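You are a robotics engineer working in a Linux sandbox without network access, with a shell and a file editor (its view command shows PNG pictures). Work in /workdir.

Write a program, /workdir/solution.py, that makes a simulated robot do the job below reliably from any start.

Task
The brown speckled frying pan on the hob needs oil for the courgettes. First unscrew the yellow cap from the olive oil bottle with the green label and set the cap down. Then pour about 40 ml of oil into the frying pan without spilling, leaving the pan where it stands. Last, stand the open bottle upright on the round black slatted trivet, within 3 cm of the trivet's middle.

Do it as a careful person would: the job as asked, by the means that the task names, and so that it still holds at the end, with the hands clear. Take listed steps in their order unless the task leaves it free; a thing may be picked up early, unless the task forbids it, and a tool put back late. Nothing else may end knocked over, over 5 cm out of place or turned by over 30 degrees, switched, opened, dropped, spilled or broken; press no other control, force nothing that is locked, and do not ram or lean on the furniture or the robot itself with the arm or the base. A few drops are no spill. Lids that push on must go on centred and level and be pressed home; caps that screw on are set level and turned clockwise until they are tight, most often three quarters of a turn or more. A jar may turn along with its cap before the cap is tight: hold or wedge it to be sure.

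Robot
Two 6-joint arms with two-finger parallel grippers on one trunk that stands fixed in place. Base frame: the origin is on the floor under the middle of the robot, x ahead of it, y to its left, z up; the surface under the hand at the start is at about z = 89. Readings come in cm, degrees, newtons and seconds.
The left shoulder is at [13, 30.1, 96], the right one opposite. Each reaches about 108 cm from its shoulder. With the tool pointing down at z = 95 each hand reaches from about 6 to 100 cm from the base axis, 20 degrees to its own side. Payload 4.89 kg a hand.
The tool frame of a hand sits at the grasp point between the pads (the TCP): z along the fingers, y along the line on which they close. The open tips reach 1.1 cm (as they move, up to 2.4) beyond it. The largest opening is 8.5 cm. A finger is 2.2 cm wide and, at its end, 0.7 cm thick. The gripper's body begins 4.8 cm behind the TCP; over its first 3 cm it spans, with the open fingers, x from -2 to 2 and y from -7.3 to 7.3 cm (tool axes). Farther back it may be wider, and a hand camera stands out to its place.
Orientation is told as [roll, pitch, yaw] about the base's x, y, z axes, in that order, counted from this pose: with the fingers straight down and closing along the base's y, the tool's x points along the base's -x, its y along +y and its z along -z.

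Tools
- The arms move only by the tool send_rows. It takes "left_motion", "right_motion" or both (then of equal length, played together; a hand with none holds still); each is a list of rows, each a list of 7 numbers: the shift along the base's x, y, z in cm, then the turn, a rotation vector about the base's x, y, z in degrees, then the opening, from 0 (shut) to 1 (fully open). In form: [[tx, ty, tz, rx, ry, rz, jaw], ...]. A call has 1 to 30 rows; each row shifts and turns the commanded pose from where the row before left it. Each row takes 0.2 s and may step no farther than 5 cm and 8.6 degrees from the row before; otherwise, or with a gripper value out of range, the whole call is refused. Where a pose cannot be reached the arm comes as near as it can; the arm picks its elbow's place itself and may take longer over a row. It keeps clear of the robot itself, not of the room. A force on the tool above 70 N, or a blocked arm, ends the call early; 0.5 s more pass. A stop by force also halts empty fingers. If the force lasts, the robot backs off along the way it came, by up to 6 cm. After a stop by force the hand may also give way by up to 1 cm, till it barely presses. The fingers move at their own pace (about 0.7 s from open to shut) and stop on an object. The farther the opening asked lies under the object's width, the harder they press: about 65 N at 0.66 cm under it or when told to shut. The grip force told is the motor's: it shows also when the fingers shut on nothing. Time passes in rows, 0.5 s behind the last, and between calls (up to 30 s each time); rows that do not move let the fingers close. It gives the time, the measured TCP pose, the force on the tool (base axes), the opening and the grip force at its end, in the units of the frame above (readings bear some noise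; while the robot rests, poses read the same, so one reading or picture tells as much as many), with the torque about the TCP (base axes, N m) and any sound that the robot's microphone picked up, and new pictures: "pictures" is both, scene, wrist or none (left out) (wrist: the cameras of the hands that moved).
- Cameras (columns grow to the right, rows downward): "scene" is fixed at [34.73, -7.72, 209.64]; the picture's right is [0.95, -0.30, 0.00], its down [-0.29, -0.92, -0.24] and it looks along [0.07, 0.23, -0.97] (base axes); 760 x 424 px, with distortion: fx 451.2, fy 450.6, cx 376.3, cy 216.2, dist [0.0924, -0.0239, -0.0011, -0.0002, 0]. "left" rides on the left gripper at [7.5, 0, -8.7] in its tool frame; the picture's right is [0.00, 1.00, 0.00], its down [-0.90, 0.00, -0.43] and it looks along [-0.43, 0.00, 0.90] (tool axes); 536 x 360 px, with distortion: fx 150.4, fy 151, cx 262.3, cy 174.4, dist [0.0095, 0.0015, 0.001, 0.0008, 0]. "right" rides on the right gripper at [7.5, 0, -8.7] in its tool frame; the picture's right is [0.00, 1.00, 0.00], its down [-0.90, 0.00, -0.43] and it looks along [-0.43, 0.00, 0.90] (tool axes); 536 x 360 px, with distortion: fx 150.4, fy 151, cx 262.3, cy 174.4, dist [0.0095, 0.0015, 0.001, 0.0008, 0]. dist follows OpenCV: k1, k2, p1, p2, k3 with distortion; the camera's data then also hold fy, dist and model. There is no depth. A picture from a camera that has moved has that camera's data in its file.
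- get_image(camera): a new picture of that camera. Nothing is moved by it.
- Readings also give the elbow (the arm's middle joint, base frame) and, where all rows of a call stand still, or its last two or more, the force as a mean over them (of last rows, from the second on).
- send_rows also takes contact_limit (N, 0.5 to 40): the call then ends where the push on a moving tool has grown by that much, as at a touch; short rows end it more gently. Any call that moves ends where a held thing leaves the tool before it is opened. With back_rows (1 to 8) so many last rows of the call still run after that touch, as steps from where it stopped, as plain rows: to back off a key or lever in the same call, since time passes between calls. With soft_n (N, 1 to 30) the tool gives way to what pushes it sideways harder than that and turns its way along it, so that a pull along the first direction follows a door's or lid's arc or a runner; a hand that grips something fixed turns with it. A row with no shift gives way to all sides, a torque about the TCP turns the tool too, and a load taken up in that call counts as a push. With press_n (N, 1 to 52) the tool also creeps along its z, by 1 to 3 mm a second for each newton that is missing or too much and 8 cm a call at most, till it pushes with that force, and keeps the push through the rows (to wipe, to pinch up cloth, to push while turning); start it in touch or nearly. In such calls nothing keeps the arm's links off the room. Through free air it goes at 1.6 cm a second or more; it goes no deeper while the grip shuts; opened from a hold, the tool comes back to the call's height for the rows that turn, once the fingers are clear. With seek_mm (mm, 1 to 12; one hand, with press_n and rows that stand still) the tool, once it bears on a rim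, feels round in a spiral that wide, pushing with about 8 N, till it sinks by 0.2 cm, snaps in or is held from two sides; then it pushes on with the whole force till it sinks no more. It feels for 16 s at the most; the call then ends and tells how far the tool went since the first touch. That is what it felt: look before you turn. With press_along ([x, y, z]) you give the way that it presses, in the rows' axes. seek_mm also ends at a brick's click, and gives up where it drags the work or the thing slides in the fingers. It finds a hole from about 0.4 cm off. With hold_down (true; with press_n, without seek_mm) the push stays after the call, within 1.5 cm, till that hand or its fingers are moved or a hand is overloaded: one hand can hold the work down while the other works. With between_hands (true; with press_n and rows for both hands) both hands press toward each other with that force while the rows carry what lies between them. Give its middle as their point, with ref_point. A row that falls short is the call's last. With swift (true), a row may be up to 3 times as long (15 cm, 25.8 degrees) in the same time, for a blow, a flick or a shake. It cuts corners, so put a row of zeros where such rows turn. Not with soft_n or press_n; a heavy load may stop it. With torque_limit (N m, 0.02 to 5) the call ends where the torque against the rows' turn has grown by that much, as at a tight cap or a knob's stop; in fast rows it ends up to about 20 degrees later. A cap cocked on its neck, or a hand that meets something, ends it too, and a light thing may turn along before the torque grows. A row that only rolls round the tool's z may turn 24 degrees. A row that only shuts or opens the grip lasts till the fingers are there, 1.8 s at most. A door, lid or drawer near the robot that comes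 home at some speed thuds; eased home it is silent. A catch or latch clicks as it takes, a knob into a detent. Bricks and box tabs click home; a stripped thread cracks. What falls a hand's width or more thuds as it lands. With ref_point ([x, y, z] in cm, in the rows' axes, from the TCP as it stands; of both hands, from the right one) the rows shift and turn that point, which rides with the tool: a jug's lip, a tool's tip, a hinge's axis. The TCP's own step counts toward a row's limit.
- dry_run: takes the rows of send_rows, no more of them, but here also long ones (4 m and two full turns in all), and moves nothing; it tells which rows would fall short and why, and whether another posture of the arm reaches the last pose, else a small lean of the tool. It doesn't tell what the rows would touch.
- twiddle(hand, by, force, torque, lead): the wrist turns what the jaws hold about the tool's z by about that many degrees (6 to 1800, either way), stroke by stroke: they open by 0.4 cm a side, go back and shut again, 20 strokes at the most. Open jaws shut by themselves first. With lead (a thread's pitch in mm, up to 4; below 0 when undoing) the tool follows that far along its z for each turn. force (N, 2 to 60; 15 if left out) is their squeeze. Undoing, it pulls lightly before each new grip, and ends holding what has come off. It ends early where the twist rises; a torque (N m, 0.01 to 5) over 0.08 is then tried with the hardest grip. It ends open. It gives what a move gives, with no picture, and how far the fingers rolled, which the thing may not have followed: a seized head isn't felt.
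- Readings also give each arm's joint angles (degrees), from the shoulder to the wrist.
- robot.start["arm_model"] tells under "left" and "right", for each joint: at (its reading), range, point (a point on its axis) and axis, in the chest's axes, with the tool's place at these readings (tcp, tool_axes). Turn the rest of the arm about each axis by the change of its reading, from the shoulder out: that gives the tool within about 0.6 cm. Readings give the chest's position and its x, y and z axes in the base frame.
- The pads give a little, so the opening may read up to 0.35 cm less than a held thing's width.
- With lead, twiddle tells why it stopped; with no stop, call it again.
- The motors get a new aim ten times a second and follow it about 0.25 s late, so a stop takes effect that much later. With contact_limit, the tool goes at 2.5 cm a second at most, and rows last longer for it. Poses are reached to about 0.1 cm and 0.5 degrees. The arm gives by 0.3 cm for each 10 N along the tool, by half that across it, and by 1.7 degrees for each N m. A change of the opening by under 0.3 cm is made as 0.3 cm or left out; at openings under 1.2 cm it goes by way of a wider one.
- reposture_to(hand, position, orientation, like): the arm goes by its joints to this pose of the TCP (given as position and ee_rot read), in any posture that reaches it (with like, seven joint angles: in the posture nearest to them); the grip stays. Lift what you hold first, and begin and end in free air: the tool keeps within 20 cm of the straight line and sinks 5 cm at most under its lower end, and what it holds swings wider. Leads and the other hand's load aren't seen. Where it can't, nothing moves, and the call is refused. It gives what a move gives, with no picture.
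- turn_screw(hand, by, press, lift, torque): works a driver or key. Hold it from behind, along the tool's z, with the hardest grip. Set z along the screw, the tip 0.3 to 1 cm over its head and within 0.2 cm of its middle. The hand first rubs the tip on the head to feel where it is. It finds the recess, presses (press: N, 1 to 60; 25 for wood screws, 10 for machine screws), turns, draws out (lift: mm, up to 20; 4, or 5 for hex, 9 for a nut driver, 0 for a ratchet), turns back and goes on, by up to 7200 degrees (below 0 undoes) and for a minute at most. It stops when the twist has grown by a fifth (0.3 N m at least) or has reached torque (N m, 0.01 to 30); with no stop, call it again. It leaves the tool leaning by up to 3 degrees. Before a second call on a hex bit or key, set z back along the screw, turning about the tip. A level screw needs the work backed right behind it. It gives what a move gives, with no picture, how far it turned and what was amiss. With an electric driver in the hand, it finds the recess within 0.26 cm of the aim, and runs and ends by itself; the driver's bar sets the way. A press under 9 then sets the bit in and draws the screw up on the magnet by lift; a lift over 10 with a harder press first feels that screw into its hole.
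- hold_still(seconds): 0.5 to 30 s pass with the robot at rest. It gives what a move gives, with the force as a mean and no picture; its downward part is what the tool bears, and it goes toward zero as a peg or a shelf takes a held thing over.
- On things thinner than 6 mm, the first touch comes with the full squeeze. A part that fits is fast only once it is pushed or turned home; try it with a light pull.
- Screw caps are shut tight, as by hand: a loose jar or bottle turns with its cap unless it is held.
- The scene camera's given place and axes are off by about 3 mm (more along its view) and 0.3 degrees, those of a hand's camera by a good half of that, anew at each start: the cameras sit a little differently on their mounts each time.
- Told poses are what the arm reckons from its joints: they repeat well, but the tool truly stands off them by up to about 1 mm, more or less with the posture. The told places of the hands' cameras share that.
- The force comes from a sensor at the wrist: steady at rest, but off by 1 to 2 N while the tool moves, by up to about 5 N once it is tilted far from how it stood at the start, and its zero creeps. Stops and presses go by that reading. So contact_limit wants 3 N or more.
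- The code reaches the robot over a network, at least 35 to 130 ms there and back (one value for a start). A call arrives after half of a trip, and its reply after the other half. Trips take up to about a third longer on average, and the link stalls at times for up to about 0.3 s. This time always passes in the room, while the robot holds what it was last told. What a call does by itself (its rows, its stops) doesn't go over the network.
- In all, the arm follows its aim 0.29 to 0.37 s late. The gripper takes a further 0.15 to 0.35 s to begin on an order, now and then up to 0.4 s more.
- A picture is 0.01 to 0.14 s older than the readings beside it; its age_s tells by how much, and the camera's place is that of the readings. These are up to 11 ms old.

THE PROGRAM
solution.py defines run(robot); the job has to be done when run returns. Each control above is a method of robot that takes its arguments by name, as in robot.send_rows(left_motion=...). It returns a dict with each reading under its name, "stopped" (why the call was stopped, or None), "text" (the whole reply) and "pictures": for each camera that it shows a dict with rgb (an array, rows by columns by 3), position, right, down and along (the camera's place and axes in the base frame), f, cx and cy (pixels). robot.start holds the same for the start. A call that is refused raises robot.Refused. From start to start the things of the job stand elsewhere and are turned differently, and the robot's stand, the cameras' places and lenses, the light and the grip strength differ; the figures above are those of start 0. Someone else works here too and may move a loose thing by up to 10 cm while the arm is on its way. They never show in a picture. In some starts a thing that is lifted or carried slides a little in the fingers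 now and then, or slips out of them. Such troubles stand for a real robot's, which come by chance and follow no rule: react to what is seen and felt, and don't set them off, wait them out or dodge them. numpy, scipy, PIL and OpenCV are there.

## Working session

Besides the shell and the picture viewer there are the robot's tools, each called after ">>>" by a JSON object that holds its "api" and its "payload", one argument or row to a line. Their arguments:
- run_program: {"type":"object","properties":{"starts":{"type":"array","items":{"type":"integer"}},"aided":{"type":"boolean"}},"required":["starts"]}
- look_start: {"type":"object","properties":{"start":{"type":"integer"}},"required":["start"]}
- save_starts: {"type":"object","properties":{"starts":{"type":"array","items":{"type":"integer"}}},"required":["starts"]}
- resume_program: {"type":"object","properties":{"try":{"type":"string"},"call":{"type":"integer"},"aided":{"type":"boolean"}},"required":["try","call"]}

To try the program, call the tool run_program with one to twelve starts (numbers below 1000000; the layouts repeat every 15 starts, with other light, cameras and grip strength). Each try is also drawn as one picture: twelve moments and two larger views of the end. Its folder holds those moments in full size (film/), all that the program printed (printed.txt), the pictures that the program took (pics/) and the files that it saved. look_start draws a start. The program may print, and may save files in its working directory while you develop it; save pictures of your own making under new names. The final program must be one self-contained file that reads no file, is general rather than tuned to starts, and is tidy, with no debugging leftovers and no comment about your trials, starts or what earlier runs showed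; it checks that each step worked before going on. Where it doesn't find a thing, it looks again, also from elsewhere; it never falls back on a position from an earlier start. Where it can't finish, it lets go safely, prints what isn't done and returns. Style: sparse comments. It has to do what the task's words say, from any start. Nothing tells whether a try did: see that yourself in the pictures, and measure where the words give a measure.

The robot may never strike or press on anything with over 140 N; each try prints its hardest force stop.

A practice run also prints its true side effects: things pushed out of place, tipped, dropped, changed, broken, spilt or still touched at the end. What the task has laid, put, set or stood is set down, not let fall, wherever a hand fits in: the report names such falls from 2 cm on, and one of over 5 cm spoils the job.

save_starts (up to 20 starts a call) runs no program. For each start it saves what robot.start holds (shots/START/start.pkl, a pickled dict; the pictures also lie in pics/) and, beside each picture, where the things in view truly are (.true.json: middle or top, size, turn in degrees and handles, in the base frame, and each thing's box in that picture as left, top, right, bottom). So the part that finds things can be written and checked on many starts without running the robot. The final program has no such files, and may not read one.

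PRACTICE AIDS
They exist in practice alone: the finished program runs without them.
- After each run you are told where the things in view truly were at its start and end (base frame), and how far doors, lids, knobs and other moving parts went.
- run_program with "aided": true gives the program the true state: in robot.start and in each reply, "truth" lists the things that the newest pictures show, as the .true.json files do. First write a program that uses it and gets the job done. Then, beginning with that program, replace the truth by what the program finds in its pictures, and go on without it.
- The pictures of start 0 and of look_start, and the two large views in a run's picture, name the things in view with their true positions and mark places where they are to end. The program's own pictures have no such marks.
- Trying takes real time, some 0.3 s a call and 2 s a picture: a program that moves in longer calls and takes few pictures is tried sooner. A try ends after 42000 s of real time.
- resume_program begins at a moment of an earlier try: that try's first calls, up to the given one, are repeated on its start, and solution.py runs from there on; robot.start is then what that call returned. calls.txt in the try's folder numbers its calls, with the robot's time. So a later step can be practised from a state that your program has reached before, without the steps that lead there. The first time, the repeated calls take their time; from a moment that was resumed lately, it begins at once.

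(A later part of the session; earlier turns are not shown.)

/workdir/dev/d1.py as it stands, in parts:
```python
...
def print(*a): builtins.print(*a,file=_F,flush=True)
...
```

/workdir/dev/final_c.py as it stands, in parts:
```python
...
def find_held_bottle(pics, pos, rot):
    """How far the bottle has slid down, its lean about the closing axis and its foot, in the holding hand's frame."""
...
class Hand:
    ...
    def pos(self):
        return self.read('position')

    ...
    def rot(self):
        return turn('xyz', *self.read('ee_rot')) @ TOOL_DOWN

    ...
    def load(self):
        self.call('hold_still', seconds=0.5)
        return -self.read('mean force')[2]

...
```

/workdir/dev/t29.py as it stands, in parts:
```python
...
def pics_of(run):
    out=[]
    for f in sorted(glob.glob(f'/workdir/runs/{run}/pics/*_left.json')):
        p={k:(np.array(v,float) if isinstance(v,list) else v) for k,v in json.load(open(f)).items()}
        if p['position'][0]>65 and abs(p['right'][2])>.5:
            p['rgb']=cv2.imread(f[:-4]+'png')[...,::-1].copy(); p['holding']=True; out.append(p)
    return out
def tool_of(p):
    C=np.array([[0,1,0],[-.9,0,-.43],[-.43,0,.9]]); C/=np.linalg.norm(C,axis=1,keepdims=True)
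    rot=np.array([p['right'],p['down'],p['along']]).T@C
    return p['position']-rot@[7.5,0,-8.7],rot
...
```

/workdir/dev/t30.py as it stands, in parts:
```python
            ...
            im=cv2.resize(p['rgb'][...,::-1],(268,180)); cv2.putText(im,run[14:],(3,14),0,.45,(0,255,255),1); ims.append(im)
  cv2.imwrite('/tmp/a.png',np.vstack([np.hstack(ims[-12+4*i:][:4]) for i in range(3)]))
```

>>> {"api": "run_program", "payload": {
  "starts": [88,91,94,95,97,99,100,103,104,105,107,113]
}}

```text
start 88: the program ran to its end; ended at 222 s after 100 calls; force stops 0; side effects: none; picture: runs/027_start88/film.png
truly, at the start (base frame, cm): olive oil bottle middle [47.9, 37.2, 102.9], turned -104.0 degrees; frying pan middle [95.6, 48.0, 97.2], turned 159.0 degrees; trivet top [52.2, 2.7, 90.8], turned -74.0 degrees; lid middle [47.9, 37.2, 116.1], turned -104.0 degrees; yellow gas valve middle [57.0, 60.8, 116.8], turned to 0.0 degrees (shut 0.0, open 90.0); trivet middle [52.2, 2.7, 89.9], turned -74.0 degrees
truly, at the end (base frame, cm): olive oil bottle middle [52.3, 2.7, 104.7], turned 154.0 degrees; frying pan middle [95.6, 48.0, 97.2], turned 159.0 degrees; trivet middle [52.2, 2.7, 89.9], turned -74.0 degrees; front right knob middle [65.4, 5.4, 91.7], turned to 0.0 degrees (shut 0.0, open 170.0); oven temperature dial middle [31.7, 4.4, 79.6], turned to 0.0 degrees (shut 0.0, open 260.0); back right knob middle [65.4, 13.4, 91.7], turned to 0.0 degrees (shut 0.0, open 170.0); lid middle [42.2, -20.0, 90.0], turned -11.0 degrees; middle knob middle [65.4, 21.4, 91.7], turned to 0.0 degrees (shut 0.0, open 170.0); straight courgette middle [48.6, -34.9, 91.5], turned -90.0 degrees; courgette slice middle [69.6, -32.2, 92.7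], turned -118.0 degrees; back left knob middle [65.4, 29.4, 91.7], turned to 0.0 degrees (shut 0.0, open 170.0); courgette slice middle [71.7, -31.5, 92.6], turned -128.0 degrees; courgette slice middle [69.1, -35.2, 92.2], turned -133.0 degrees; courgette slice middle [72.5, -31.4, 92.5], turned -128.0 degrees; courgette slice middle [68.2, -37.9, 91.3], turned -73.0 degrees; courgette slice middle [75.2, -31.0, 91.6], turned 162.0 degrees
truly, parts that move: yellow gas valve turns from 0 (shut) to 90 (open) degrees: 0 at the start, 0 to 0 on the way, 0 at the end; back left knob turns from 0 (shut) to 170 (open) degrees: 0 at the start, 0 to 0 on the way, 0 at the end; front left knob turns from 0 (shut) to 170 (open) degrees: 0 at the start, 0 to 0 on the way, 0 at the end; middle knob turns from 0 (shut) to 170 (open) degrees: 0 at the start, 0 to 0 on the way, 0 at the end; back right knob turns from 0 (shut) to 170 (open) degrees: 0 at the start, 0 to 0 on the way, 0 at the end; front right knob turns from 0 (shut) to 170 (open) degrees: 0 at the start, 0 to 0 on the way, 0 at the end; oven mode dial turns from 0 (shut) to 270 (open) degrees: 0 at the start, 0 to 0 on the way, 0 at the end; oven temperature dial turns from 0 (shut) to 260 (open) degrees: 0 at the start, 0 to 0 on the way, 0 at the end
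Poured about 42 ml.
The bottle stands about 0.6 cm from the middle of the trivet.

start 91: the program ran to its end; ended at 215 s after 100 calls; force stops 0; side effects: none; picture: runs/027_start91/film.png
truly, at the start (base frame, cm): olive oil bottle middle [43.8, 30.2, 102.9], turned -122.0 degrees; frying pan middle [95.6, 43.0, 97.2], turned 159.0 degrees; trivet top [50.7, -0.1, 90.8], turned -24.0 degrees; lid middle [43.8, 30.2, 116.1], turned -122.0 degrees; trivet middle [50.7, -0.1, 89.9], turned -24.0 degrees
truly, at the end (base frame, cm): olive oil bottle middle [49.8, 0.0, 104.7], turned 150.0 degrees; frying pan middle [95.6, 43.0, 97.2], turned 159.0 degrees; trivet middle [50.7, -0.1, 89.9], turned -24.0 degrees; oven temperature dial middle [31.7, -0.6, 79.6], turned to 0.0 degrees (shut 0.0, open 260.0); lid middle [42.3, -20.1, 90.0], turned -28.0 degrees; front right knob middle [65.4, 0.4, 91.7], turned to 0.0 degrees (shut 0.0, open 170.0); back right knob middle [65.4, 8.4, 91.7], turned to 0.0 degrees (shut 0.0, open 170.0); middle knob middle [65.4, 16.4, 91.7], turned to 0.0 degrees (shut 0.0, open 170.0); back left knob middle [65.4, 24.4, 91.7], turned to 0.0 degrees (shut 0.0, open 170.0); straight courgette middle [48.6, -39.9, 91.5], turned -90.0 degrees; courgette slice middle [69.6, -37.2, 92.7], turned -118.0 degrees; courgette slice middle [71.7, -36.4, 92.6], turned -128.0 degrees; courgette slice middle [72.5, -36.4, 92.5], turned -128.0 degrees; courgette slice middle [69.1, -40.2, 92.2], turned -133.0 degrees; courgette slice middle [68.2, -42.9, 91.3], turned -73.0 degrees; steel lid middle [81.3, -5.8, 103.8], turned -90.0 degrees
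truly, parts that move: yellow gas valve turns from 0 (shut) to 90 (open) degrees: 0 at the start, 0 to 0 on the way, 0 at the end; front left knob turns from 0 (shut) to 170 (open) degrees: 0 at the start, 0 to 0 on the way, 0 at the end; back left knob turns from 0 (shut) to 170 (open) degrees: 0 at the start, 0 to 0 on the way, 0 at the end; middle knob turns from 0 (shut) to 170 (open) degrees: 0 at the start, 0 to 0 on the way, 0 at the end; back right knob turns from 0 (shut) to 170 (open) degrees: 0 at the start, 0 to 0 on the way, 0 at the end; oven mode dial turns from 0 (shut) to 270 (open) degrees: 0 at the start, 0 to 0 on the way, 0 at the end; front right knob turns from 0 (shut) to 170 (open) degrees: 0 at the start, 0 to 0 on the way, 0 at the end; oven temperature dial turns from 0 (shut) to 260 (open) degrees: 0 at the start, 0 to 0 on the way, 0 at the end
Poured about 43 ml.
The bottle stands about 0.4 cm from the middle of the trivet.

start 94: the program ran to its end; ended at 212 s after 98 calls; force stops 0; side effects: none; picture: runs/027_start94/film.png
truly, at the start (base frame, cm): olive oil bottle middle [35.6, 49.0, 102.9], turned 52.0 degrees; frying pan middle [85.6, 48.0, 97.2], turned 159.0 degrees; trivet top [41.6, 17.4, 90.8], turned -175.0 degrees; lid middle [35.6, 49.0, 116.1], turned 52.0 degrees; trivet middle [41.6, 17.4, 89.9], turned -175.0 degrees; front right knob middle [55.4, 5.4, 91.7], turned to 0.0 degrees (shut 0.0, open 170.0); back right knob middle [55.4, 13.4, 91.7], turned to 0.0 degrees (shut 0.0, open 170.0); steel lid middle [71.3, -0.8, 103.8], turned -90.0 degrees; yellow gas valve middle [47.0, 60.8, 116.8], turned to 0.0 degrees (shut 0.0, open 90.0); middle knob middle [55.4, 21.4, 91.7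], turned to 0.0 degrees (shut 0.0, open 170.0)
truly, at the end (base frame, cm): olive oil bottle middle [41.1, 16.9, 104.7], turned -17.0 degrees; frying pan middle [85.6, 48.0, 97.2], turned 159.0 degrees; trivet middle [41.6, 17.4, 89.9], turned -175.0 degrees; back right knob middle [55.4, 13.4, 91.7], turned to 0.0 degrees (shut 0.0, open 170.0); middle knob middle [55.4, 21.4, 91.7], turned to 0.0 degrees (shut 0.0, open 170.0); oven temperature dial middle [21.7, 4.4, 79.6], turned to 0.0 degrees (shut 0.0, open 260.0); front right knob middle [55.4, 5.4, 91.7], turned to 0.0 degrees (shut 0.0, open 170.0); back left knob middle [55.4, 29.4, 91.7], turned to 0.0 degrees (shut 0.0, open 170.0); oven mode dial middle [21.7, 38.4, 79.6], turned to 0.0 degrees (shut 0.0, open 270.0); front left knob middle [55.4, 37.4, 91.7], turned to 0.0 degrees (shut 0.0, open 170.0); steel lid middle [71.3, -0.8, 103.8], turned -90.0 degrees; lid middle [41.7, -20.0, 90.0], turned 141.0 degrees; steel pot middle [71.3, -0.8, 97.7], turned -87.0 degrees; courgette slice middle [59.6, -32.2, 92.7], turned -118.0 degrees; courgette slice middle [61.7, -31.5, 92.6], turned -128.0 degrees; straight courgette middle [38.6, -34.9, 91.5], turned -90.0 degrees
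truly, parts that move: front right knob turns from 0 (shut) to 170 (open) degrees: 0 at the start, 0 to 0 on the way, 0 at the end; back right knob turns from 0 (shut) to 170 (open) degrees: 0 at the start, 0 to 0 on the way, 0 at the end; yellow gas valve turns from 0 (shut) to 90 (open) degrees: 0 at the start, 0 to 0 on the way, 0 at the end; middle knob turns from 0 (shut) to 170 (open) degrees: 0 at the start, 0 to 0 on the way, 0 at the end; back left knob turns from 0 (shut) to 170 (open) degrees: 0 at the start, 0 to 0 on the way, 0 at the end; front left knob turns from 0 (shut) to 170 (open) degrees: 0 at the start, 0 to 0 on the way, 0 at the end; oven mode dial turns from 0 (shut) to 270 (open) degrees: 0 at the start, 0 to 0 on the way, 0 at the end; oven temperature dial turns from 0 (shut) to 260 (open) degrees: 0 at the start, 0 to 0 on the way, 0 at the end
Poured about 38 ml.
The bottle stands about 1.0 cm from the middle of the trivet.

start 95: the program ran to its end; ended at 210 s after 100 calls; force stops 0; side effects: none; picture: runs/027_start95/film.png
truly, at the start (base frame, cm): olive oil bottle middle [35.8, 18.0, 102.9], turned -147.0 degrees; frying pan middle [90.6, 43.0, 97.2], turned 159.0 degrees; trivet top [38.3, -4.6, 90.8], turned -70.0 degrees; yellow gas valve middle [52.0, 55.9, 116.8], turned to 0.0 degrees (shut 0.0, open 90.0); lid middle [35.8, 18.0, 116.1], turned -147.0 degrees; straight courgette middle [43.6, -39.9, 91.5], turned -90.0 degrees; front left knob middle [60.4, 32.4, 91.7], turned to 0.0 degrees (shut 0.0, open 170.0)
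truly, at the end (base frame, cm): olive oil bottle middle [38.5, -5.0, 104.7], turned 110.0 degrees; frying pan middle [90.6, 43.0, 97.2], turned 159.0 degrees; trivet top [38.3, -4.6, 90.8], turned -70.0 degrees; trivet middle [38.3, -4.6, 89.9], turned -70.0 degrees; oven temperature dial middle [26.7, -0.6, 79.6], turned to 0.0 degrees (shut 0.0, open 260.0); lid middle [41.9, -19.3, 90.0], turned -63.0 degrees; front right knob middle [60.4, 0.4, 91.7], turned to 0.0 degrees (shut 0.0, open 170.0); straight courgette middle [43.6, -39.9, 91.5], turned -90.0 degrees; back right knob middle [60.4, 8.4, 91.7], turned to 0.0 degrees (shut 0.0, open 170.0); middle knob middle [60.4, 16.4, 91.7], turned to 0.0 degrees (shut 0.0, open 170.0); courgette slice middle [64.6, -37.2, 92.7], turned -118.0 degrees; courgette slice middle [64.1, -40.2, 92.2], turned -133.0 degrees; courgette slice middle [66.7, -36.4, 92.6], turned -128.0 degrees; courgette slice middle [67.5, -36.4, 92.5], turned -128.0 degrees; courgette slice middle [63.2, -42.9, 91.3], turned -73.0 degrees; back left knob middle [60.4, 24.4, 91.7], turned to 0.0 degrees (shut 0.0, open 170.0)
truly, parts that move: yellow gas valve turns from 0 (shut) to 90 (open) degrees: 0 at the start, 0 to 0 on the way, 0 at the end; front left knob turns from 0 (shut) to 170 (open) degrees: 0 at the start, 0 to 0 on the way, 0 at the end; hood light switch slides from 0 (shut) to 20 (open) mm: 20 at the start, 20 to 20 on the way, 20 at the end; back left knob turns from 0 (shut) to 170 (open) degrees: 0 at the start, 0 to 0 on the way, 0 at the end; hood fan switch slides from 0 (shut) to 20 (open) mm: 0 at the start, 0 to 0 on the way, 0 at the end; middle knob turns from 0 (shut) to 170 (open) degrees: 0 at the start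, 0 to 0 on the way, 0 at the end; back right knob turns from 0 (shut) to 170 (open) degrees: 0 at the start, 0 to 0 on the way, 0 at the end; front right knob turns from 0 (shut) to 170 (open) degrees: 0 at the start, 0 to 0 on the way, 0 at the end
Poured about 46 ml.
The bottle stands about 0.3 cm from the middle of the trivet.

start 97: the program ran to its end; ended at 223 s after 100 calls; force stops 0; side effects: none; picture: runs/027_start97/film.png
truly, at the start (base frame, cm): olive oil bottle middle [39.6, 41.2, 102.9], turned -156.0 degrees; frying pan middle [90.6, 43.0, 97.2], turned 159.0 degrees; trivet top [38.3, -7.6, 90.8], turned -107.0 degrees; lid middle [39.6, 41.2, 116.1], turned -156.0 degrees; yellow gas valve middle [52.0, 55.8, 116.8], turned to 0.0 degrees (shut 0.0, open 90.0); trivet middle [38.3, -7.6, 89.9], turned -107.0 degrees
truly, at the end (base frame, cm): olive oil bottle middle [38.5, -7.7, 104.7], turned 78.0 degrees; frying pan middle [90.6, 43.0, 97.2], turned 159.0 degrees; trivet middle [38.3, -7.6, 89.9], turned -107.0 degrees; oven temperature dial middle [26.7, -0.6, 79.6], turned to 0.0 degrees (shut 0.0, open 260.0); lid middle [41.9, -21.5, 90.0], turned -64.0 degrees; front right knob middle [60.4, 0.4, 91.7], turned to 0.0 degrees (shut 0.0, open 170.0); straight courgette middle [43.6, -39.9, 91.5], turned -90.0 degrees; back right knob middle [60.4, 8.4, 91.7], turned to 0.0 degrees (shut 0.0, open 170.0); middle knob middle [60.4, 16.4, 91.7], turned to 0.0 degrees (shut 0.0, open 170.0); courgette slice middle [64.6, -37.2, 92.7], turned -118.0 degrees; courgette slice middle [64.1, -40.2, 92.2], turned -133.0 degrees; courgette slice middle [66.7, -36.5, 92.6], turned -128.0 degrees; courgette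 slice middle [67.5, -36.4, 92.5], turned -128.0 degrees; back left knob middle [60.4, 24.4, 91.7], turned to 0.0 degrees (shut 0.0, open 170.0); courgette slice middle [70.2, -36.0, 91.6], turned 162.0 degrees; courgette slice middle [67.1, -48.8, 92.6], turned -33.0 degrees
truly, parts that move: yellow gas valve turns from 0 (shut) to 90 (open) degrees: 0 at the start, 0 to 0 on the way, 0 at the end; hood light switch slides from 0 (shut) to 20 (open) mm: 20 at the start, 20 to 20 on the way, 20 at the end; front left knob turns from 0 (shut) to 170 (open) degrees: 0 at the start, 0 to 0 on the way, 0 at the end; back left knob turns from 0 (shut) to 170 (open) degrees: 0 at the start, 0 to 0 on the way, 0 at the end; hood fan switch slides from 0 (shut) to 20 (open) mm: 0 at the start, 0 to 0 on the way, 0 at the end; middle knob turns from 0 (shut) to 170 (open) degrees: 0 at the start, 0 to 0 on the way, 0 at the end; back right knob turns from 0 (shut) to 170 (open) degrees: 0 at the start, 0 to 0 on the way, 0 at the end; front right knob turns from 0 (shut) to 170 (open) degrees: 0 at the start, 0 to 0 on the way, 0 at the end
Poured about 36 ml.
The bottle stands about 0.4 cm from the middle of the trivet.

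start 99: the program ran to its end; ended at 228 s after 103 calls; force stops 0; side effects: none; picture: runs/027_start99/film.png
truly, at the start (base frame, cm): olive oil bottle middle [54.1, 40.8, 102.9], turned 46.0 degrees; frying pan middle [95.6, 43.0, 97.2], turned 159.0 degrees; trivet top [51.4, 2.3, 90.8], turned 141.0 degrees; lid middle [54.1, 40.8, 116.1], turned 46.0 degrees; yellow gas valve middle [57.0, 55.8, 116.8], turned to 0.0 degrees (shut 0.0, open 90.0); trivet middle [51.4, 2.3, 89.9], turned 141.0 degrees
truly, at the end (base frame, cm): olive oil bottle middle [50.8, 2.7, 104.7], turned -57.0 degrees; frying pan middle [95.6, 43.0, 97.2], turned 159.0 degrees; trivet middle [51.4, 2.3, 89.9], turned 141.0 degrees; back right knob middle [65.4, 8.4, 91.7], turned to 0.0 degrees (shut 0.0, open 170.0); front right knob middle [65.4, 0.4, 91.7], turned to 0.0 degrees (shut 0.0, open 170.0); lid middle [42.1, -20.0, 90.0], turned 141.0 degrees; middle knob middle [65.4, 16.4, 91.7], turned to 0.0 degrees (shut 0.0, open 170.0); back left knob middle [65.4, 24.4, 91.7], turned to 0.0 degrees (shut 0.0, open 170.0); straight courgette middle [48.6, -39.9, 91.5], turned -90.0 degrees; courgette slice middle [69.6, -37.2, 92.7], turned -118.0 degrees; steel lid middle [81.2, -5.8, 103.8], turned -90.0 degrees; courgette slice middle [71.7, -36.5, 92.6], turned -128.0 degrees; courgette slice middle [72.5, -36.4, 92.5], turned -128.0 degrees; front left knob middle [65.4, 32.4, 91.7], turned to 0.0 degrees (shut 0.0, open 170.0); courgette slice middle [69.1, -40.2, 92.2], turned -133.0 degrees; oven mode dial middle [31.7, 33.4, 79.6], turned to 0.0 degrees (shut 0.0, open 270.0)
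truly, parts that move: yellow gas valve turns from 0 (shut) to 90 (open) degrees: 0 at the start, 0 to 0 on the way, 0 at the end; front left knob turns from 0 (shut) to 170 (open) degrees: 0 at the start, 0 to 0 on the way, 0 at the end; back left knob turns from 0 (shut) to 170 (open) degrees: 0 at the start, 0 to 0 on the way, 0 at the end; middle knob turns from 0 (shut) to 170 (open) degrees: 0 at the start, 0 to 0 on the way, 0 at the end; back right knob turns from 0 (shut) to 170 (open) degrees: 0 at the start, 0 to 0 on the way, 0 at the end; oven mode dial turns from 0 (shut) to 270 (open) degrees: 0 at the start, 0 to 0 on the way, 0 at the end; front right knob turns from 0 (shut) to 170 (open) degrees: 0 at the start, 0 to 0 on the way, 0 at the end; oven temperature dial turns from 0 (shut) to 260 (open) degrees: 0 at the start, 0 to 0 on the way, 0 at the end
Poured about 39 ml.
The bottle stands about 0.6 cm from the middle of the trivet.

start 100: the program ran to its end; ended at 225 s after 103 calls; force stops 0; side effects: none; picture: runs/027_start100/film.png
truly, at the start (base frame, cm): olive oil bottle middle [49.2, 34.7, 102.9], turned 67.0 degrees; frying pan middle [90.6, 48.0, 97.2], turned 159.0 degrees; trivet top [40.3, -2.2, 90.8], turned -98.0 degrees; lid middle [49.2, 34.7, 116.1], turned 67.0 degrees; yellow gas valve middle [52.0, 60.8, 116.8], turned to 0.0 degrees (shut 0.0, open 90.0); trivet middle [40.3, -2.2, 89.9], turned -98.0 degrees
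truly, at the end (base frame, cm): olive oil bottle middle [39.6, -2.4, 104.7], turned -41.0 degrees; frying pan middle [90.6, 48.0, 97.2], turned 159.0 degrees; trivet middle [40.3, -2.2, 89.9], turned -98.0 degrees; oven temperature dial middle [26.7, 4.4, 79.6], turned to 0.0 degrees (shut 0.0, open 260.0); lid middle [41.9, -19.1, 90.0], turned 156.0 degrees; front right knob middle [60.4, 5.4, 91.7], turned to 0.0 degrees (shut 0.0, open 170.0); straight courgette middle [43.6, -34.9, 91.5], turned -90.0 degrees; back right knob middle [60.4, 13.4, 91.7], turned to 0.0 degrees (shut 0.0, open 170.0); middle knob middle [60.4, 21.4, 91.7], turned to 0.0 degrees (shut 0.0, open 170.0); courgette slice middle [64.6, -32.2, 92.7], turned -118.0 degrees; courgette slice middle [64.1, -35.2, 92.2], turned -133.0 degrees; courgette slice middle [66.7, -31.5, 92.6], turned -128.0 degrees; courgette slice middle [67.5, -31.4, 92.5], turned -128.0 degrees; courgette slice middle [70.2, -31.0, 91.6], turned 162.0 degrees; back left knob middle [60.4, 29.4, 91.7], turned to 0.0 degrees (shut 0.0, open 170.0); courgette slice middle [67.1, -43.8, 92.6], turned -33.0 degrees
truly, parts that move: yellow gas valve turns from 0 (shut) to 90 (open) degrees: 0 at the start, 0 to 0 on the way, 0 at the end; hood light switch slides from 0 (shut) to 20 (open) mm: 20 at the start, 20 to 20 on the way, 20 at the end; hood fan switch slides from 0 (shut) to 20 (open) mm: 0 at the start, 0 to 0 on the way, 0 at the end; back left knob turns from 0 (shut) to 170 (open) degrees: 0 at the start, 0 to 0 on the way, 0 at the end; front left knob turns from 0 (shut) to 170 (open) degrees: 0 at the start, 0 to 0 on the way, 0 at the end; middle knob turns from 0 (shut) to 170 (open) degrees: 0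 at the start, 0 to 0 on the way, 0 at the end; back right knob turns from 0 (shut) to 170 (open) degrees: 0 at the start, 0 to 0 on the way, 0 at the end; front right knob turns from 0 (shut) to 170 (open) degrees: 0 at the start, 0 to 0 on the way, 0 at the end
Poured about 42 ml.
The bottle stands about 0.9 cm from the middle of the trivet.

start 103: the program ran to its end; ended at 270 s after 126 calls; force stops 0; side effects: none; picture: runs/027_start103/film.png
truly, at the start (base frame, cm): olive oil bottle middle [47.9, 37.2, 102.9], turned -104.0 degrees; frying pan middle [95.6, 48.0, 97.2], turned 159.0 degrees; trivet top [52.2, 2.7, 90.8], turned -73.0 degrees; lid middle [47.9, 37.2, 116.1], turned -104.0 degrees; trivet middle [52.2, 2.7, 89.9], turned -73.0 degrees; yellow gas valve middle [57.0, 60.9, 116.8], turned to 0.0 degrees (shut 0.0, open 90.0)
truly, at the end (base frame, cm): olive oil bottle middle [51.7, 2.4, 104.7], turned 154.0 degrees; frying pan middle [95.6, 48.0, 97.2], turned 159.0 degrees; trivet middle [52.2, 2.7, 89.9], turned -74.0 degrees; front right knob middle [65.4, 5.4, 91.7], turned to 0.0 degrees (shut 0.0, open 170.0); oven temperature dial middle [31.7, 4.4, 79.6], turned to 0.0 degrees (shut 0.0, open 260.0); back right knob middle [65.4, 13.4, 91.7], turned to 0.0 degrees (shut 0.0, open 170.0); lid middle [41.8, -19.7, 90.0], turned -12.0 degrees; middle knob middle [65.4, 21.4, 91.7], turned to 0.0 degrees (shut 0.0, open 170.0); straight courgette middle [48.6, -34.9, 91.5], turned -90.0 degrees; courgette slice middle [69.6, -32.2, 92.7], turned -118.0 degrees; back left knob middle [65.4, 29.4, 91.7], turned to 0.0 degrees (shut 0.0, open 170.0); courgette slice middle [71.7, -31.4, 92.6],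 turned -128.0 degrees; courgette slice middle [69.1, -35.2, 92.2], turned -133.0 degrees; courgette slice middle [72.5, -31.4, 92.5], turned -128.0 degrees; courgette slice middle [68.2, -37.9, 91.3], turned -73.0 degrees; courgette slice middle [75.2, -31.0, 91.6], turned 162.0 degrees
truly, parts that move: yellow gas valve turns from 0 (shut) to 90 (open) degrees: 0 at the start, 0 to 0 on the way, 0 at the end; back left knob turns from 0 (shut) to 170 (open) degrees: 0 at the start, 0 to 0 on the way, 0 at the end; front left knob turns from 0 (shut) to 170 (open) degrees: 0 at the start, 0 to 0 on the way, 0 at the end; middle knob turns from 0 (shut) to 170 (open) degrees: 0 at the start, 0 to 0 on the way, 0 at the end; back right knob turns from 0 (shut) to 170 (open) degrees: 0 at the start, 0 to 0 on the way, 0 at the end; front right knob turns from 0 (shut) to 170 (open) degrees: 0 at the start, 0 to 0 on the way, 0 at the end; oven mode dial turns from 0 (shut) to 270 (open) degrees: 0 at the start, 0 to 0 on the way, 0 at the end; oven temperature dial turns from 0 (shut) to 260 (open) degrees: 0 at the start, 0 to 0 on the way, 0 at the end
Poured about 40 ml.
The bottle stands about 0.6 cm from the middle of the trivet.

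start 104: the program ran to its end; ended at 218 s after 100 calls; force stops 0; side effects: none; picture: runs/027_start104/film.png
truly, at the start (base frame, cm): olive oil bottle middle [26.9, 36.4, 102.9], turned -130.0 degrees; frying pan middle [85.6, 43.0, 97.2], turned 159.0 degrees; trivet top [34.3, -4.0, 90.8], turned 154.0 degrees; lid middle [26.9, 36.4, 116.1], turned -130.0 degrees; yellow gas valve middle [47.0, 55.9, 116.8], turned to 0.0 degrees (shut 0.0, open 90.0); straight courgette middle [38.6, -39.9, 91.5], turned -90.0 degrees; front left knob middle [55.4, 32.4, 91.7], turned to 0.0 degrees (shut 0.0, open 170.0); courgette slice middle [59.6, -37.2, 92.7], turned -118.0 degrees
truly, at the end (base frame, cm): olive oil bottle middle [34.8, -4.7, 104.7], turned 119.0 degrees; frying pan middle [85.6, 43.0, 97.2], turned 159.0 degrees; trivet top [34.3, -4.0, 90.8], turned 154.0 degrees; trivet middle [34.3, -4.0, 89.9], turned 154.0 degrees; oven temperature dial middle [21.7, -0.6, 79.6], turned to 0.0 degrees (shut 0.0, open 260.0); lid middle [41.8, -20.5, 90.0], turned -40.0 degrees; front right knob middle [55.4, 0.4, 91.7], turned to 0.0 degrees (shut 0.0, open 170.0); back right knob middle [55.4, 8.4, 91.7], turned to 0.0 degrees (shut 0.0, open 170.0); straight courgette middle [38.6, -39.9, 91.5], turned -90.0 degrees; middle knob middle [55.4, 16.4, 91.7], turned to 0.0 degrees (shut 0.0, open 170.0); courgette slice middle [59.6, -37.2, 92.7], turned -118.0 degrees; back left knob middle [55.4, 24.4, 91.7], turned to 0.0 degrees (shut 0.0, open 170.0); courgette slice middle [59.1, -40.2, 92.2], turned -133.0 degrees; courgette slice middle [61.7, -36.4, 92.6], turned -128.0 degrees; oven mode dial middle [21.7, 33.4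, 79.6], turned to 0.0 degrees (shut 0.0, open 270.0); courgette slice middle [62.5, -36.4, 92.5], turned -128.0 degrees
truly, parts that move: yellow gas valve turns from 0 (shut) to 90 (open) degrees: 0 at the start, 0 to 0 on the way, 0 at the end; front left knob turns from 0 (shut) to 170 (open) degrees: 0 at the start, 0 to 0 on the way, 0 at the end; back left knob turns from 0 (shut) to 170 (open) degrees: 0 at the start, 0 to 0 on the way, 0 at the end; middle knob turns from 0 (shut) to 170 (open) degrees: 0 at the start, 0 to 0 on the way, 0 at the end; back right knob turns from 0 (shut) to 170 (open) degrees: 0 at the start, 0 to 0 on the way, 0 at the end; front right knob turns from 0 (shut) to 170 (open) degrees: 0 at the start, 0 to 0 on the way, 0 at the end; oven mode dial turns from 0 (shut) to 270 (open) degrees: 0 at the start, 0 to 0 on the way, 0 at the end; oven temperature dial turns from 0 (shut) to 260 (open) degrees: 0 at the start, 0 to 0 on the way, 0 at the end
Poured about 46 ml.
The bottle stands about 0.8 cm from the middle of the trivet.

start 105: the program ran to its end; ended at 210 s after 100 calls; force stops 0; side effects: none; picture: runs/027_start105/film.png
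truly, at the start (base frame, cm): olive oil bottle middle [40.9, 23.3, 102.9], turned 61.0 degrees; frying pan middle [85.6, 43.0, 97.2], turned 159.0 degrees; trivet top [41.1, -2.2, 90.8], turned -149.0 degrees; lid middle [40.9, 23.3, 116.1], turned 61.0 degrees; yellow gas valve middle [47.0, 55.9, 116.8], turned to 0.0 degrees (shut 0.0, open 90.0); straight courgette middle [38.6, -39.9, 91.5], turned -90.0 degrees; front left knob middle [55.4, 32.4, 91.7], turned to 0.0 degrees (shut 0.0, open 170.0); back left knob middle [55.4, 24.4, 91.7], turned to 0.0 degrees (shut 0.0, open 170.0); courgette slice middle [59.6, -37.2, 92.7], turned -118.0 degrees; courgette slice middle [59.1, -40.2, 92.2], turned -133.0 degrees; courgette slice middle [61.7, -36.4, 92.6], turned -128.0 degrees; courgette slice middle [62.5, -36.4, 92.5], turned -128.0 degrees; middle knob middle [55.4, 16.4, 91.7], turned to 0.0 degrees (shut 0.0, open 170.0); courgette slice middle [58.2, -42.9, 91.3], turned -73.0 degrees
truly, at the end (base frame, cm): olive oil bottle middle [40.7, -2.5, 104.7], turned -44.0 degrees; frying pan middle [85.6, 43.0, 97.2], turned 159.0 degrees; trivet middle [41.1, -2.2, 89.9], turned -149.0 degrees; front right knob middle [55.4, 0.4, 91.7], turned to 0.0 degrees (shut 0.0, open 170.0); lid middle [41.9, -20.8, 90.0], turned 154.0 degrees; back right knob middle [55.4, 8.4, 91.7], turned to 0.0 degrees (shut 0.0, open 170.0); middle knob middle [55.4, 16.4, 91.7], turned to 0.0 degrees (shut 0.0, open 170.0); back left knob middle [55.4, 24.4, 91.7], turned to 0.0 degrees (shut 0.0, open 170.0); straight courgette middle [38.6, -39.9, 91.5], turned -90.0 degrees; courgette slice middle [59.6, -37.2, 92.7], turned -118.0 degrees; courgette slice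 middle [61.7, -36.4, 92.6], turned -128.0 degrees; courgette slice middle [59.1, -40.2, 92.2], turned -133.0 degrees; courgette slice middle [62.5, -36.4, 92.5], turned -128.0 degrees; courgette slice middle [58.2, -42.9, 91.3], turned -73.0 degrees; courgette slice middle [65.2, -36.0, 91.6], turned 162.0 degrees; courgette slice middle [59.8, -44.5, 91.9], turned -83.0 degrees
truly, parts that move: yellow gas valve turns from 0 (shut) to 90 (open) degrees: 0 at the start, 0 to 0 on the way, 0 at the end; front left knob turns from 0 (shut) to 170 (open) degrees: 0 at the start, 0 to 0 on the way, 0 at the end; back left knob turns from 0 (shut) to 170 (open) degrees: 0 at the start, 0 to 0 on the way, 0 at the end; middle knob turns from 0 (shut) to 170 (open) degrees: 0 at the start, 0 to 0 on the way, 0 at the end; hood light switch slides from 0 (shut) to 20 (open) mm: 20 at the start, 20 to 20 on the way, 20 at the end; hood fan switch slides from 0 (shut) to 20 (open) mm: 0 at the start, 0 to 0 on the way, 0 at the end; back right knob turns from 0 (shut) to 170 (open) degrees: 0 at the start, 0 to 0 on the way, 0 at the end; front right knob turns from 0 (shut) to 170 (open) degrees: 0 at the start, 0 to 0 on the way, 0 at the end
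Poured about 42 ml.
The bottle stands about 0.4 cm from the middle of the trivet.

start 107: the program ran to its end; ended at 240 s after 116 calls; force stops 0; side effects: none; picture: runs/027_start107/film.png
truly, at the start (base frame, cm): olive oil bottle middle [42.2, 25.8, 102.9], turned -12.0 degrees; frying pan middle [85.6, 43.0, 97.2], turned 159.0 degrees; trivet top [39.4, -12.4, 90.8], turned -169.0 degrees; lid middle [42.2, 25.8, 116.1], turned -12.0 degrees; yellow gas valve middle [47.0, 55.9, 116.8], turned to 0.0 degrees (shut 0.0, open 90.0); straight courgette middle [38.6, -39.9, 91.5], turned -90.0 degrees; front left knob middle [55.4, 32.4, 91.7], turned to 0.0 degrees (shut 0.0, open 170.0); trivet middle [39.4, -12.4, 89.9], turned -169.0 degrees; back left knob middle [55.4, 24.4, 91.7], turned to 0.0 degrees (shut 0.0, open 170.0); courgette slice middle [59.6, -37.2, 92.7], turned -118.0 degrees; courgette slice middle [59.1, -40.2, 92.2], turned -133.0 degrees; courgette slice middle [61.7, -36.4, 92.6], turned -128.0 degrees; courgette slice middle [62.5, -36.4, 92.5], turned -128.0 degrees; courgette slice middle [58.2, -42.9, 91.3], turned -73.0 degrees; middle knob middle [55.4, 16.4, 91.7], turned to 0.0 degrees (shut 0.0, open 170.0)
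truly, at the end (base frame, cm): olive oil bottle middle [39.3, -12.3, 104.7], turned -138.0 degrees; frying pan middle [85.6, 43.0, 97.2], turned 159.0 degrees; trivet middle [39.4, -12.4, 89.9], turned -170.0 degrees; lid middle [43.9, -25.4, 90.0], turned 85.0 degrees; front right knob middle [55.4, 0.4, 91.7], turned to 0.0 degrees (shut 0.0, open 170.0); back right knob middle [55.4, 8.4, 91.7], turned to 0.0 degrees (shut 0.0, open 170.0); straight courgette middle [38.6, -39.9, 91.5], turned -90.0 degrees; courgette slice middle [59.6, -37.2, 92.7], turned -118.0 degrees; middle knob middle [55.4, 16.4, 91.7], turned to 0.0 degrees (shut 0.0, open 170.0); courgette slice middle [59.1, -40.2, 92.2], turned -133.0 degrees; courgette slice middle [58.2, -42.9, 91.3], turned -73.0 degrees; courgette slice middle [61.7, -36.4, 92.6], turned -128.0 degrees; courgette slice middle [59.8, -44.5, 91.9], turned -83.0 degrees; courgette slice middle [62.5, -36.4, 92.5], turned -128.0 degrees; courgette slice middle [60.5, -47.3, 91.9], turned -33.0 degrees; courgette slice middle [60.8, -48.2, 92.0], turned -38.0 degrees
truly, parts that move: yellow gas valve turns from 0 (shut) to 90 (open) degrees: 0 at the start, 0 to 0 on the way, 0 at the end; front left knob turns from 0 (shut) to 170 (open) degrees: 0 at the start, 0 to 0 on the way, 0 at the end; back left knob turns from 0 (shut) to 170 (open) degrees: 0 at the start, 0 to 0 on the way, 0 at the end; middle knob turns from 0 (shut) to 170 (open) degrees: 0 at the start, 0 to 0 on the way, 0 at the end; back right knob turns from 0 (shut) to 170 (open) degrees: 0 at the start, 0 to 0 on the way, 0 at the end; front right knob turns from 0 (shut) to 170 (open) degrees: 0 at the start, 0 to 0 on the way, 0 at the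 end
Poured about 46 ml.
The bottle stands about 0.2 cm from the middle of the trivet.

start 113: the program ran to its end; ended at 223 s after 103 calls; force stops 0; side effects: none; picture: runs/027_start113/film.png
truly, at the start (base frame, cm): olive oil bottle middle [27.3, 23.8, 102.9], turned 50.0 degrees; frying pan middle [85.6, 48.0, 97.2], turned 159.0 degrees; trivet top [42.3, -2.0, 90.8], turned 169.0 degrees; lid middle [27.3, 23.8, 116.1], turned 50.0 degrees; courgette slice middle [59.6, -32.2, 92.7], turned -118.0 degrees; courgette slice middle [61.7, -31.4, 92.6], turned -128.0 degrees; courgette slice middle [59.1, -35.2, 92.2], turned -133.0 degrees; courgette slice middle [62.5, -31.4, 92.5], turned -128.0 degrees; courgette slice middle [58.2, -37.9, 91.3], turned -73.0 degrees; courgette slice middle [59.8, -39.5, 91.9], turned -83.0 degrees; courgette slice middle [60.1, -37.7, 91.2], turned -83.0 degrees; courgette slice middle [65.2, -31.0, 91.6], turned 162.0 degrees; straight courgette middle [38.6, -34.9, 91.5], turned -90.0 degrees; courgette slice middle [66.0, -38.0, 93.2], turned -111.0 degrees; courgette slice middle [66.6, -36.6, 92.9], turned -110.0 degrees; courgette slice middle [67.0, -35.6, 92.7], turned -110.0 degrees
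truly, at the end (base frame, cm): olive oil bottle middle [42.3, -1.9, 104.7], turned -65.0 degrees; frying pan middle [85.6, 48.0, 97.2], turned 159.0 degrees; trivet middle [42.3, -2.0, 89.9], turned 169.0 degrees; front right knob middle [55.4, 5.4, 91.7], turned to 0.0 degrees (shut 0.0, open 170.0); lid middle [41.7, -20.9, 90.0], turned 140.0 degrees; back right knob middle [55.4, 13.4, 91.7], turned to 0.0 degrees (shut 0.0, open 170.0); middle knob middle [55.4, 21.4, 91.7], turned to 0.0 degrees (shut 0.0, open 170.0); straight courgette middle [38.6, -34.9, 91.5], turned -90.0 degrees; courgette slice middle [59.6, -32.2, 92.7], turned -118.0 degrees; courgette slice middle [61.7, -31.4, 92.6], turned -128.0 degrees; courgette slice middle [59.1, -35.2, 92.2], turned -133.0 degrees; courgette slice middle [62.5, -31.4, 92.5], turned -128.0 degrees; courgette slice middle [58.2, -37.9, 91.3], turned -73.0 degrees; courgette slice middle [59.8, -39.5, 91.9], turned -83.0 degrees; courgette slice middle [60.1, -37.7, 91.2], turned -83.0 degrees; back left knob middle [55.4, 29.4, 91.7], turned to 0.0 degrees (shut 0.0, open 170.0)
truly, parts that move: yellow gas valve turns from 0 (shut) to 90 (open) degrees: 0 at the start, 0 to 0 on the way, 0 at the end; hood light switch slides from 0 (shut) to 20 (open) mm: 20 at the start, 20 to 20 on the way, 20 at the end; hood fan switch slides from 0 (shut) to 20 (open) mm: 0 at the start, 0 to 0 on the way, 0 at the end; back left knob turns from 0 (shut) to 170 (open) degrees: 0 at the start, 0 to 0 on the way, 0 at the end; front left knob turns from 0 (shut) to 170 (open) degrees: 0 at the start, 0 to 0 on the way, 0 at the end; middle knob turns from 0 (shut) to 170 (open) degrees: 0 at the start, 0 to 0 on the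 way, 0 at the end; back right knob turns from 0 (shut) to 170 (open) degrees: 0 at the start, 0 to 0 on the way, 0 at the end; oven mode dial turns from 0 (shut) to 270 (open) degrees: 0 at the start, 0 to 0 on the way, 0 at the end
Poured about 39 ml.
The bottle stands about 0.2 cm from the middle of the trivet.
```

```bash
cd /workdir/dev; cmp final_c.py ../solution.py && echo same
cat > t41.py <<'E'
from t29 import *
from t30 import load
ims=[]
for run in sorted(glob.glob('/workdir/runs/027_*'),key=lambda r:int(r.split('start')[1])):
    out=[]
    for f in sorted(glob.glob(run+'/pics/*_left.json')):
        p=load(f); pos,rot=tool_of(p)
        if pos[0]>65 and abs(p['right'][2])>.5: out.append('p%.1f'%find_held_bottle([p],pos,rot)[0]); last=p
        elif rot[2,0]>.95: out.append(('u%.1f'%find_held_bottle([p],pos,rot)[0]) if pos[2]>107.5 else 'back(z%.1f)'%pos[2])
    print(run[14:],*out)
    im=cv2.resize(last['rgb'][40:280,:320,::-1],(320,240)); cv2.putText(im,run[14:],(3,14),0,.5,(0,255,255),1); ims.append(im)
cv2.imwrite('/tmp/a.png',np.vstack([np.hstack(ims[i:i+4]) for i in (0,4,8)]))
E
python3 t41.py; for s in 103 107; do echo $s; ls ../runs/027_start$s/pics | grep png | sed 's/.png//' | tr '\n' ' '; echo; done
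```

```text
same
027_start88 u0.4 p0.8 p0.4 p0.4 p0.8 p1.2 p1.2 p1.6 p1.6 p1.6 u2.8 u2.8 back(z104.3)
027_start91 u0.4 p0.4 p0.4 p-0.4 p0.8 p0.4 p0.4 p0.8 p-0.8 p1.2 u1.2 u2.8 back(z104.1)
027_start94 u0.0 p-0.4 p0.0 p0.0 p0.0 p0.0 p-0.4 p0.0 p-0.4 u0.4 u0.4 back(z101.9)
027_start95 u0.4 p0.0 p0.0 p0.0 p0.0 p0.0 p0.8 p0.8 p2.0 p2.0 u2.4 u2.8 back(z104.4)
027_start97 u0.0 p0.0 p0.0 p0.0 p0.0 p0.0 p0.4 p0.4 p0.4 p0.8 u0.8 u1.6 back(z103.2)
027_start99 u0.0 p0.8 p0.8 p0.8 p0.8 p0.8 p0.8 p0.8 p1.6 p1.6 p2.0 u3.2 u2.8 back(z104.4)
027_start100 u0.0 p-0.4 p0.0 p0.0 p-0.4 p0.0 p-0.4 p0.0 p0.0 p0.0 p0.0 u0.0 u0.0 back(z101.8)
027_start103 u0.0 p-0.4 p0.4 p0.4 p0.4 p1.2 p2.0 p2.0 p3.2 u4.0 u4.8 back(z104.3) u0.0 p0.8 p0.8 u1.6 u2.0 back(z103.7)
027_start104 u0.0 p0.0 p0.0 p0.0 p0.0 p0.0 p0.0 p0.0 p0.0 p0.0 u0.0 u0.4 back(z102.0)
027_start105 u-0.4 p0.0 p0.0 p0.0 p0.0 p0.0 p0.0 p0.0 p0.0 p0.0 u-0.4 u0.0 back(z101.8)
027_start107 u5.2 back(z105.1) u0.0 p0.4 p0.4 p0.8 p-0.8 p1.2 p1.2 p1.2 p1.2 p1.6 u2.0 u2.0 back(z103.8)
027_start113 u0.4 p0.0 p0.0 p0.0 p0.4 p0.8 p0.8 p1.2 p1.2 p1.2 p1.2 u1.2 u1.2 back(z102.8)
103
000_left 000_right 000_scene 003_left 006_left 008_left 010_left 013_left 016_left 018_right 035_right 042_right 049_right 052_right 064_right 071_left 077_left 079_left 083_left 087_left 090_left 094_left 097_left 101_left 104_left 107_right 108_left 115_left 117_right 127_left 131_left 134_left 138_right 139_left 141_right 142_left 149_left 151_right 153_right 
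107
000_left 000_right 000_scene 003_left 005_left 008_left 010_left 013_left 016_left 018_right 035_right 042_right 049_right 052_right 064_right 071_left 077_left 080_right 091_left 096_left 098_left 102_left 105_left 109_left 112_left 116_left 119_left 123_left 126_right 127_left 130_right 131_left 137_left 140_right 142_right 
```

View /tmp/a.png

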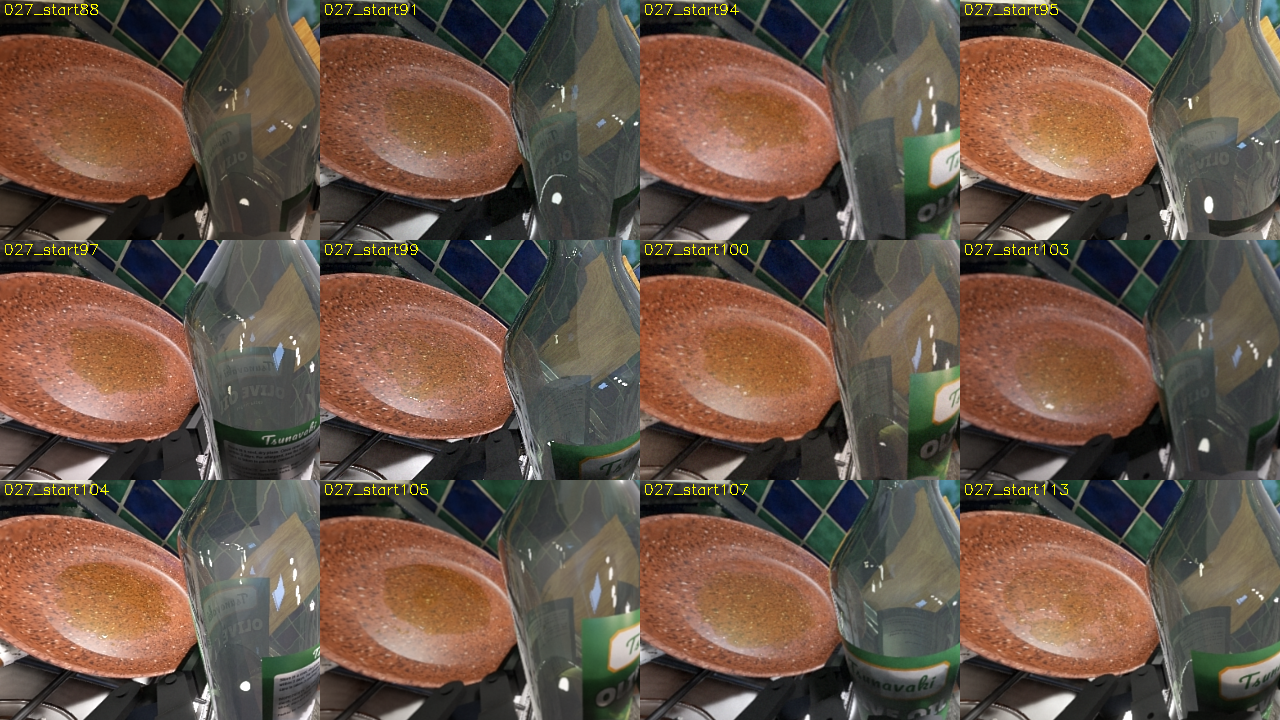

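View /workdir/runs/027_start103/film.png

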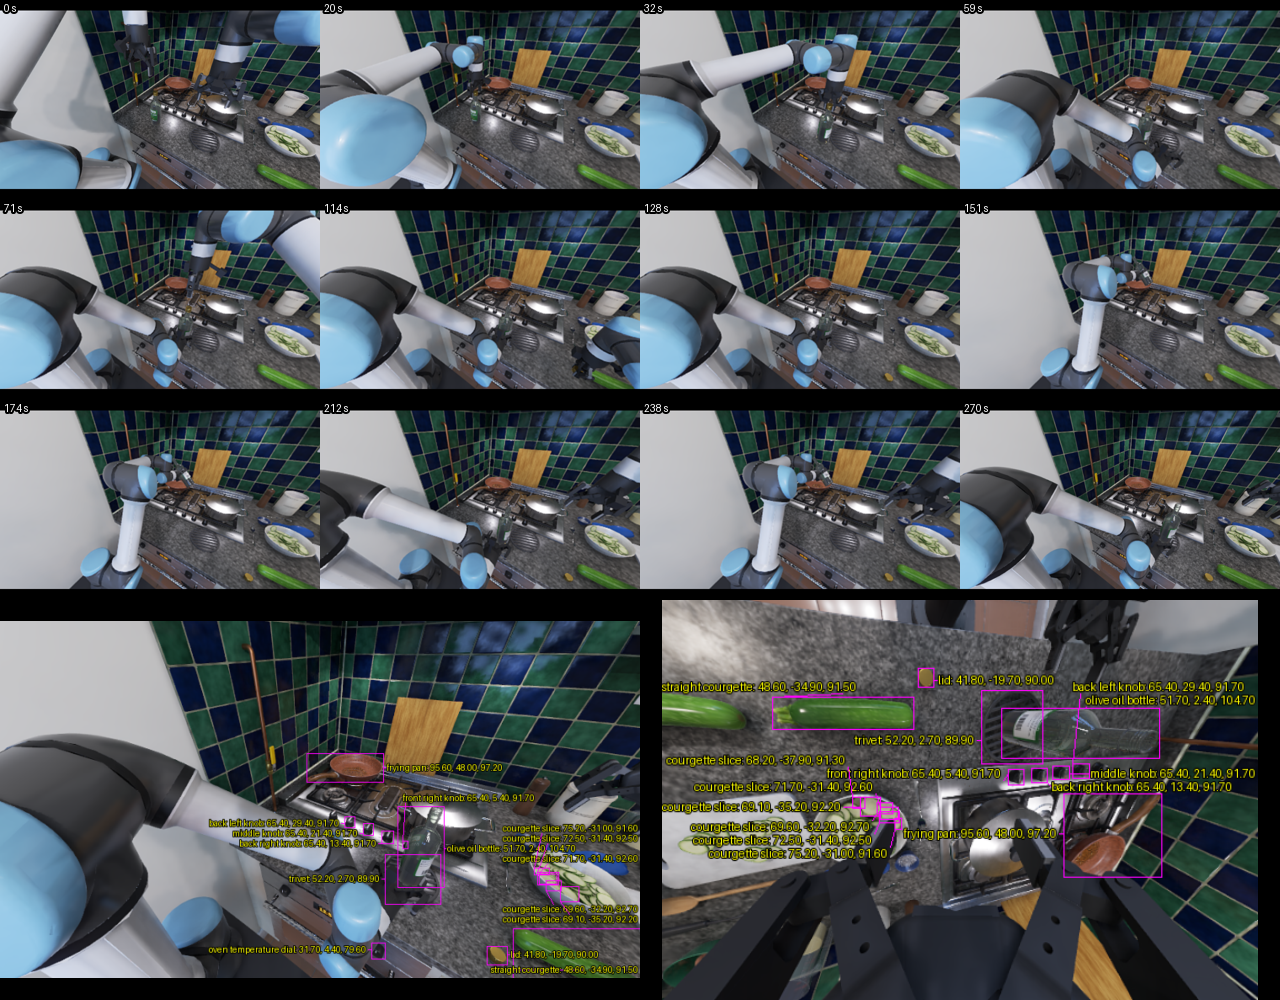

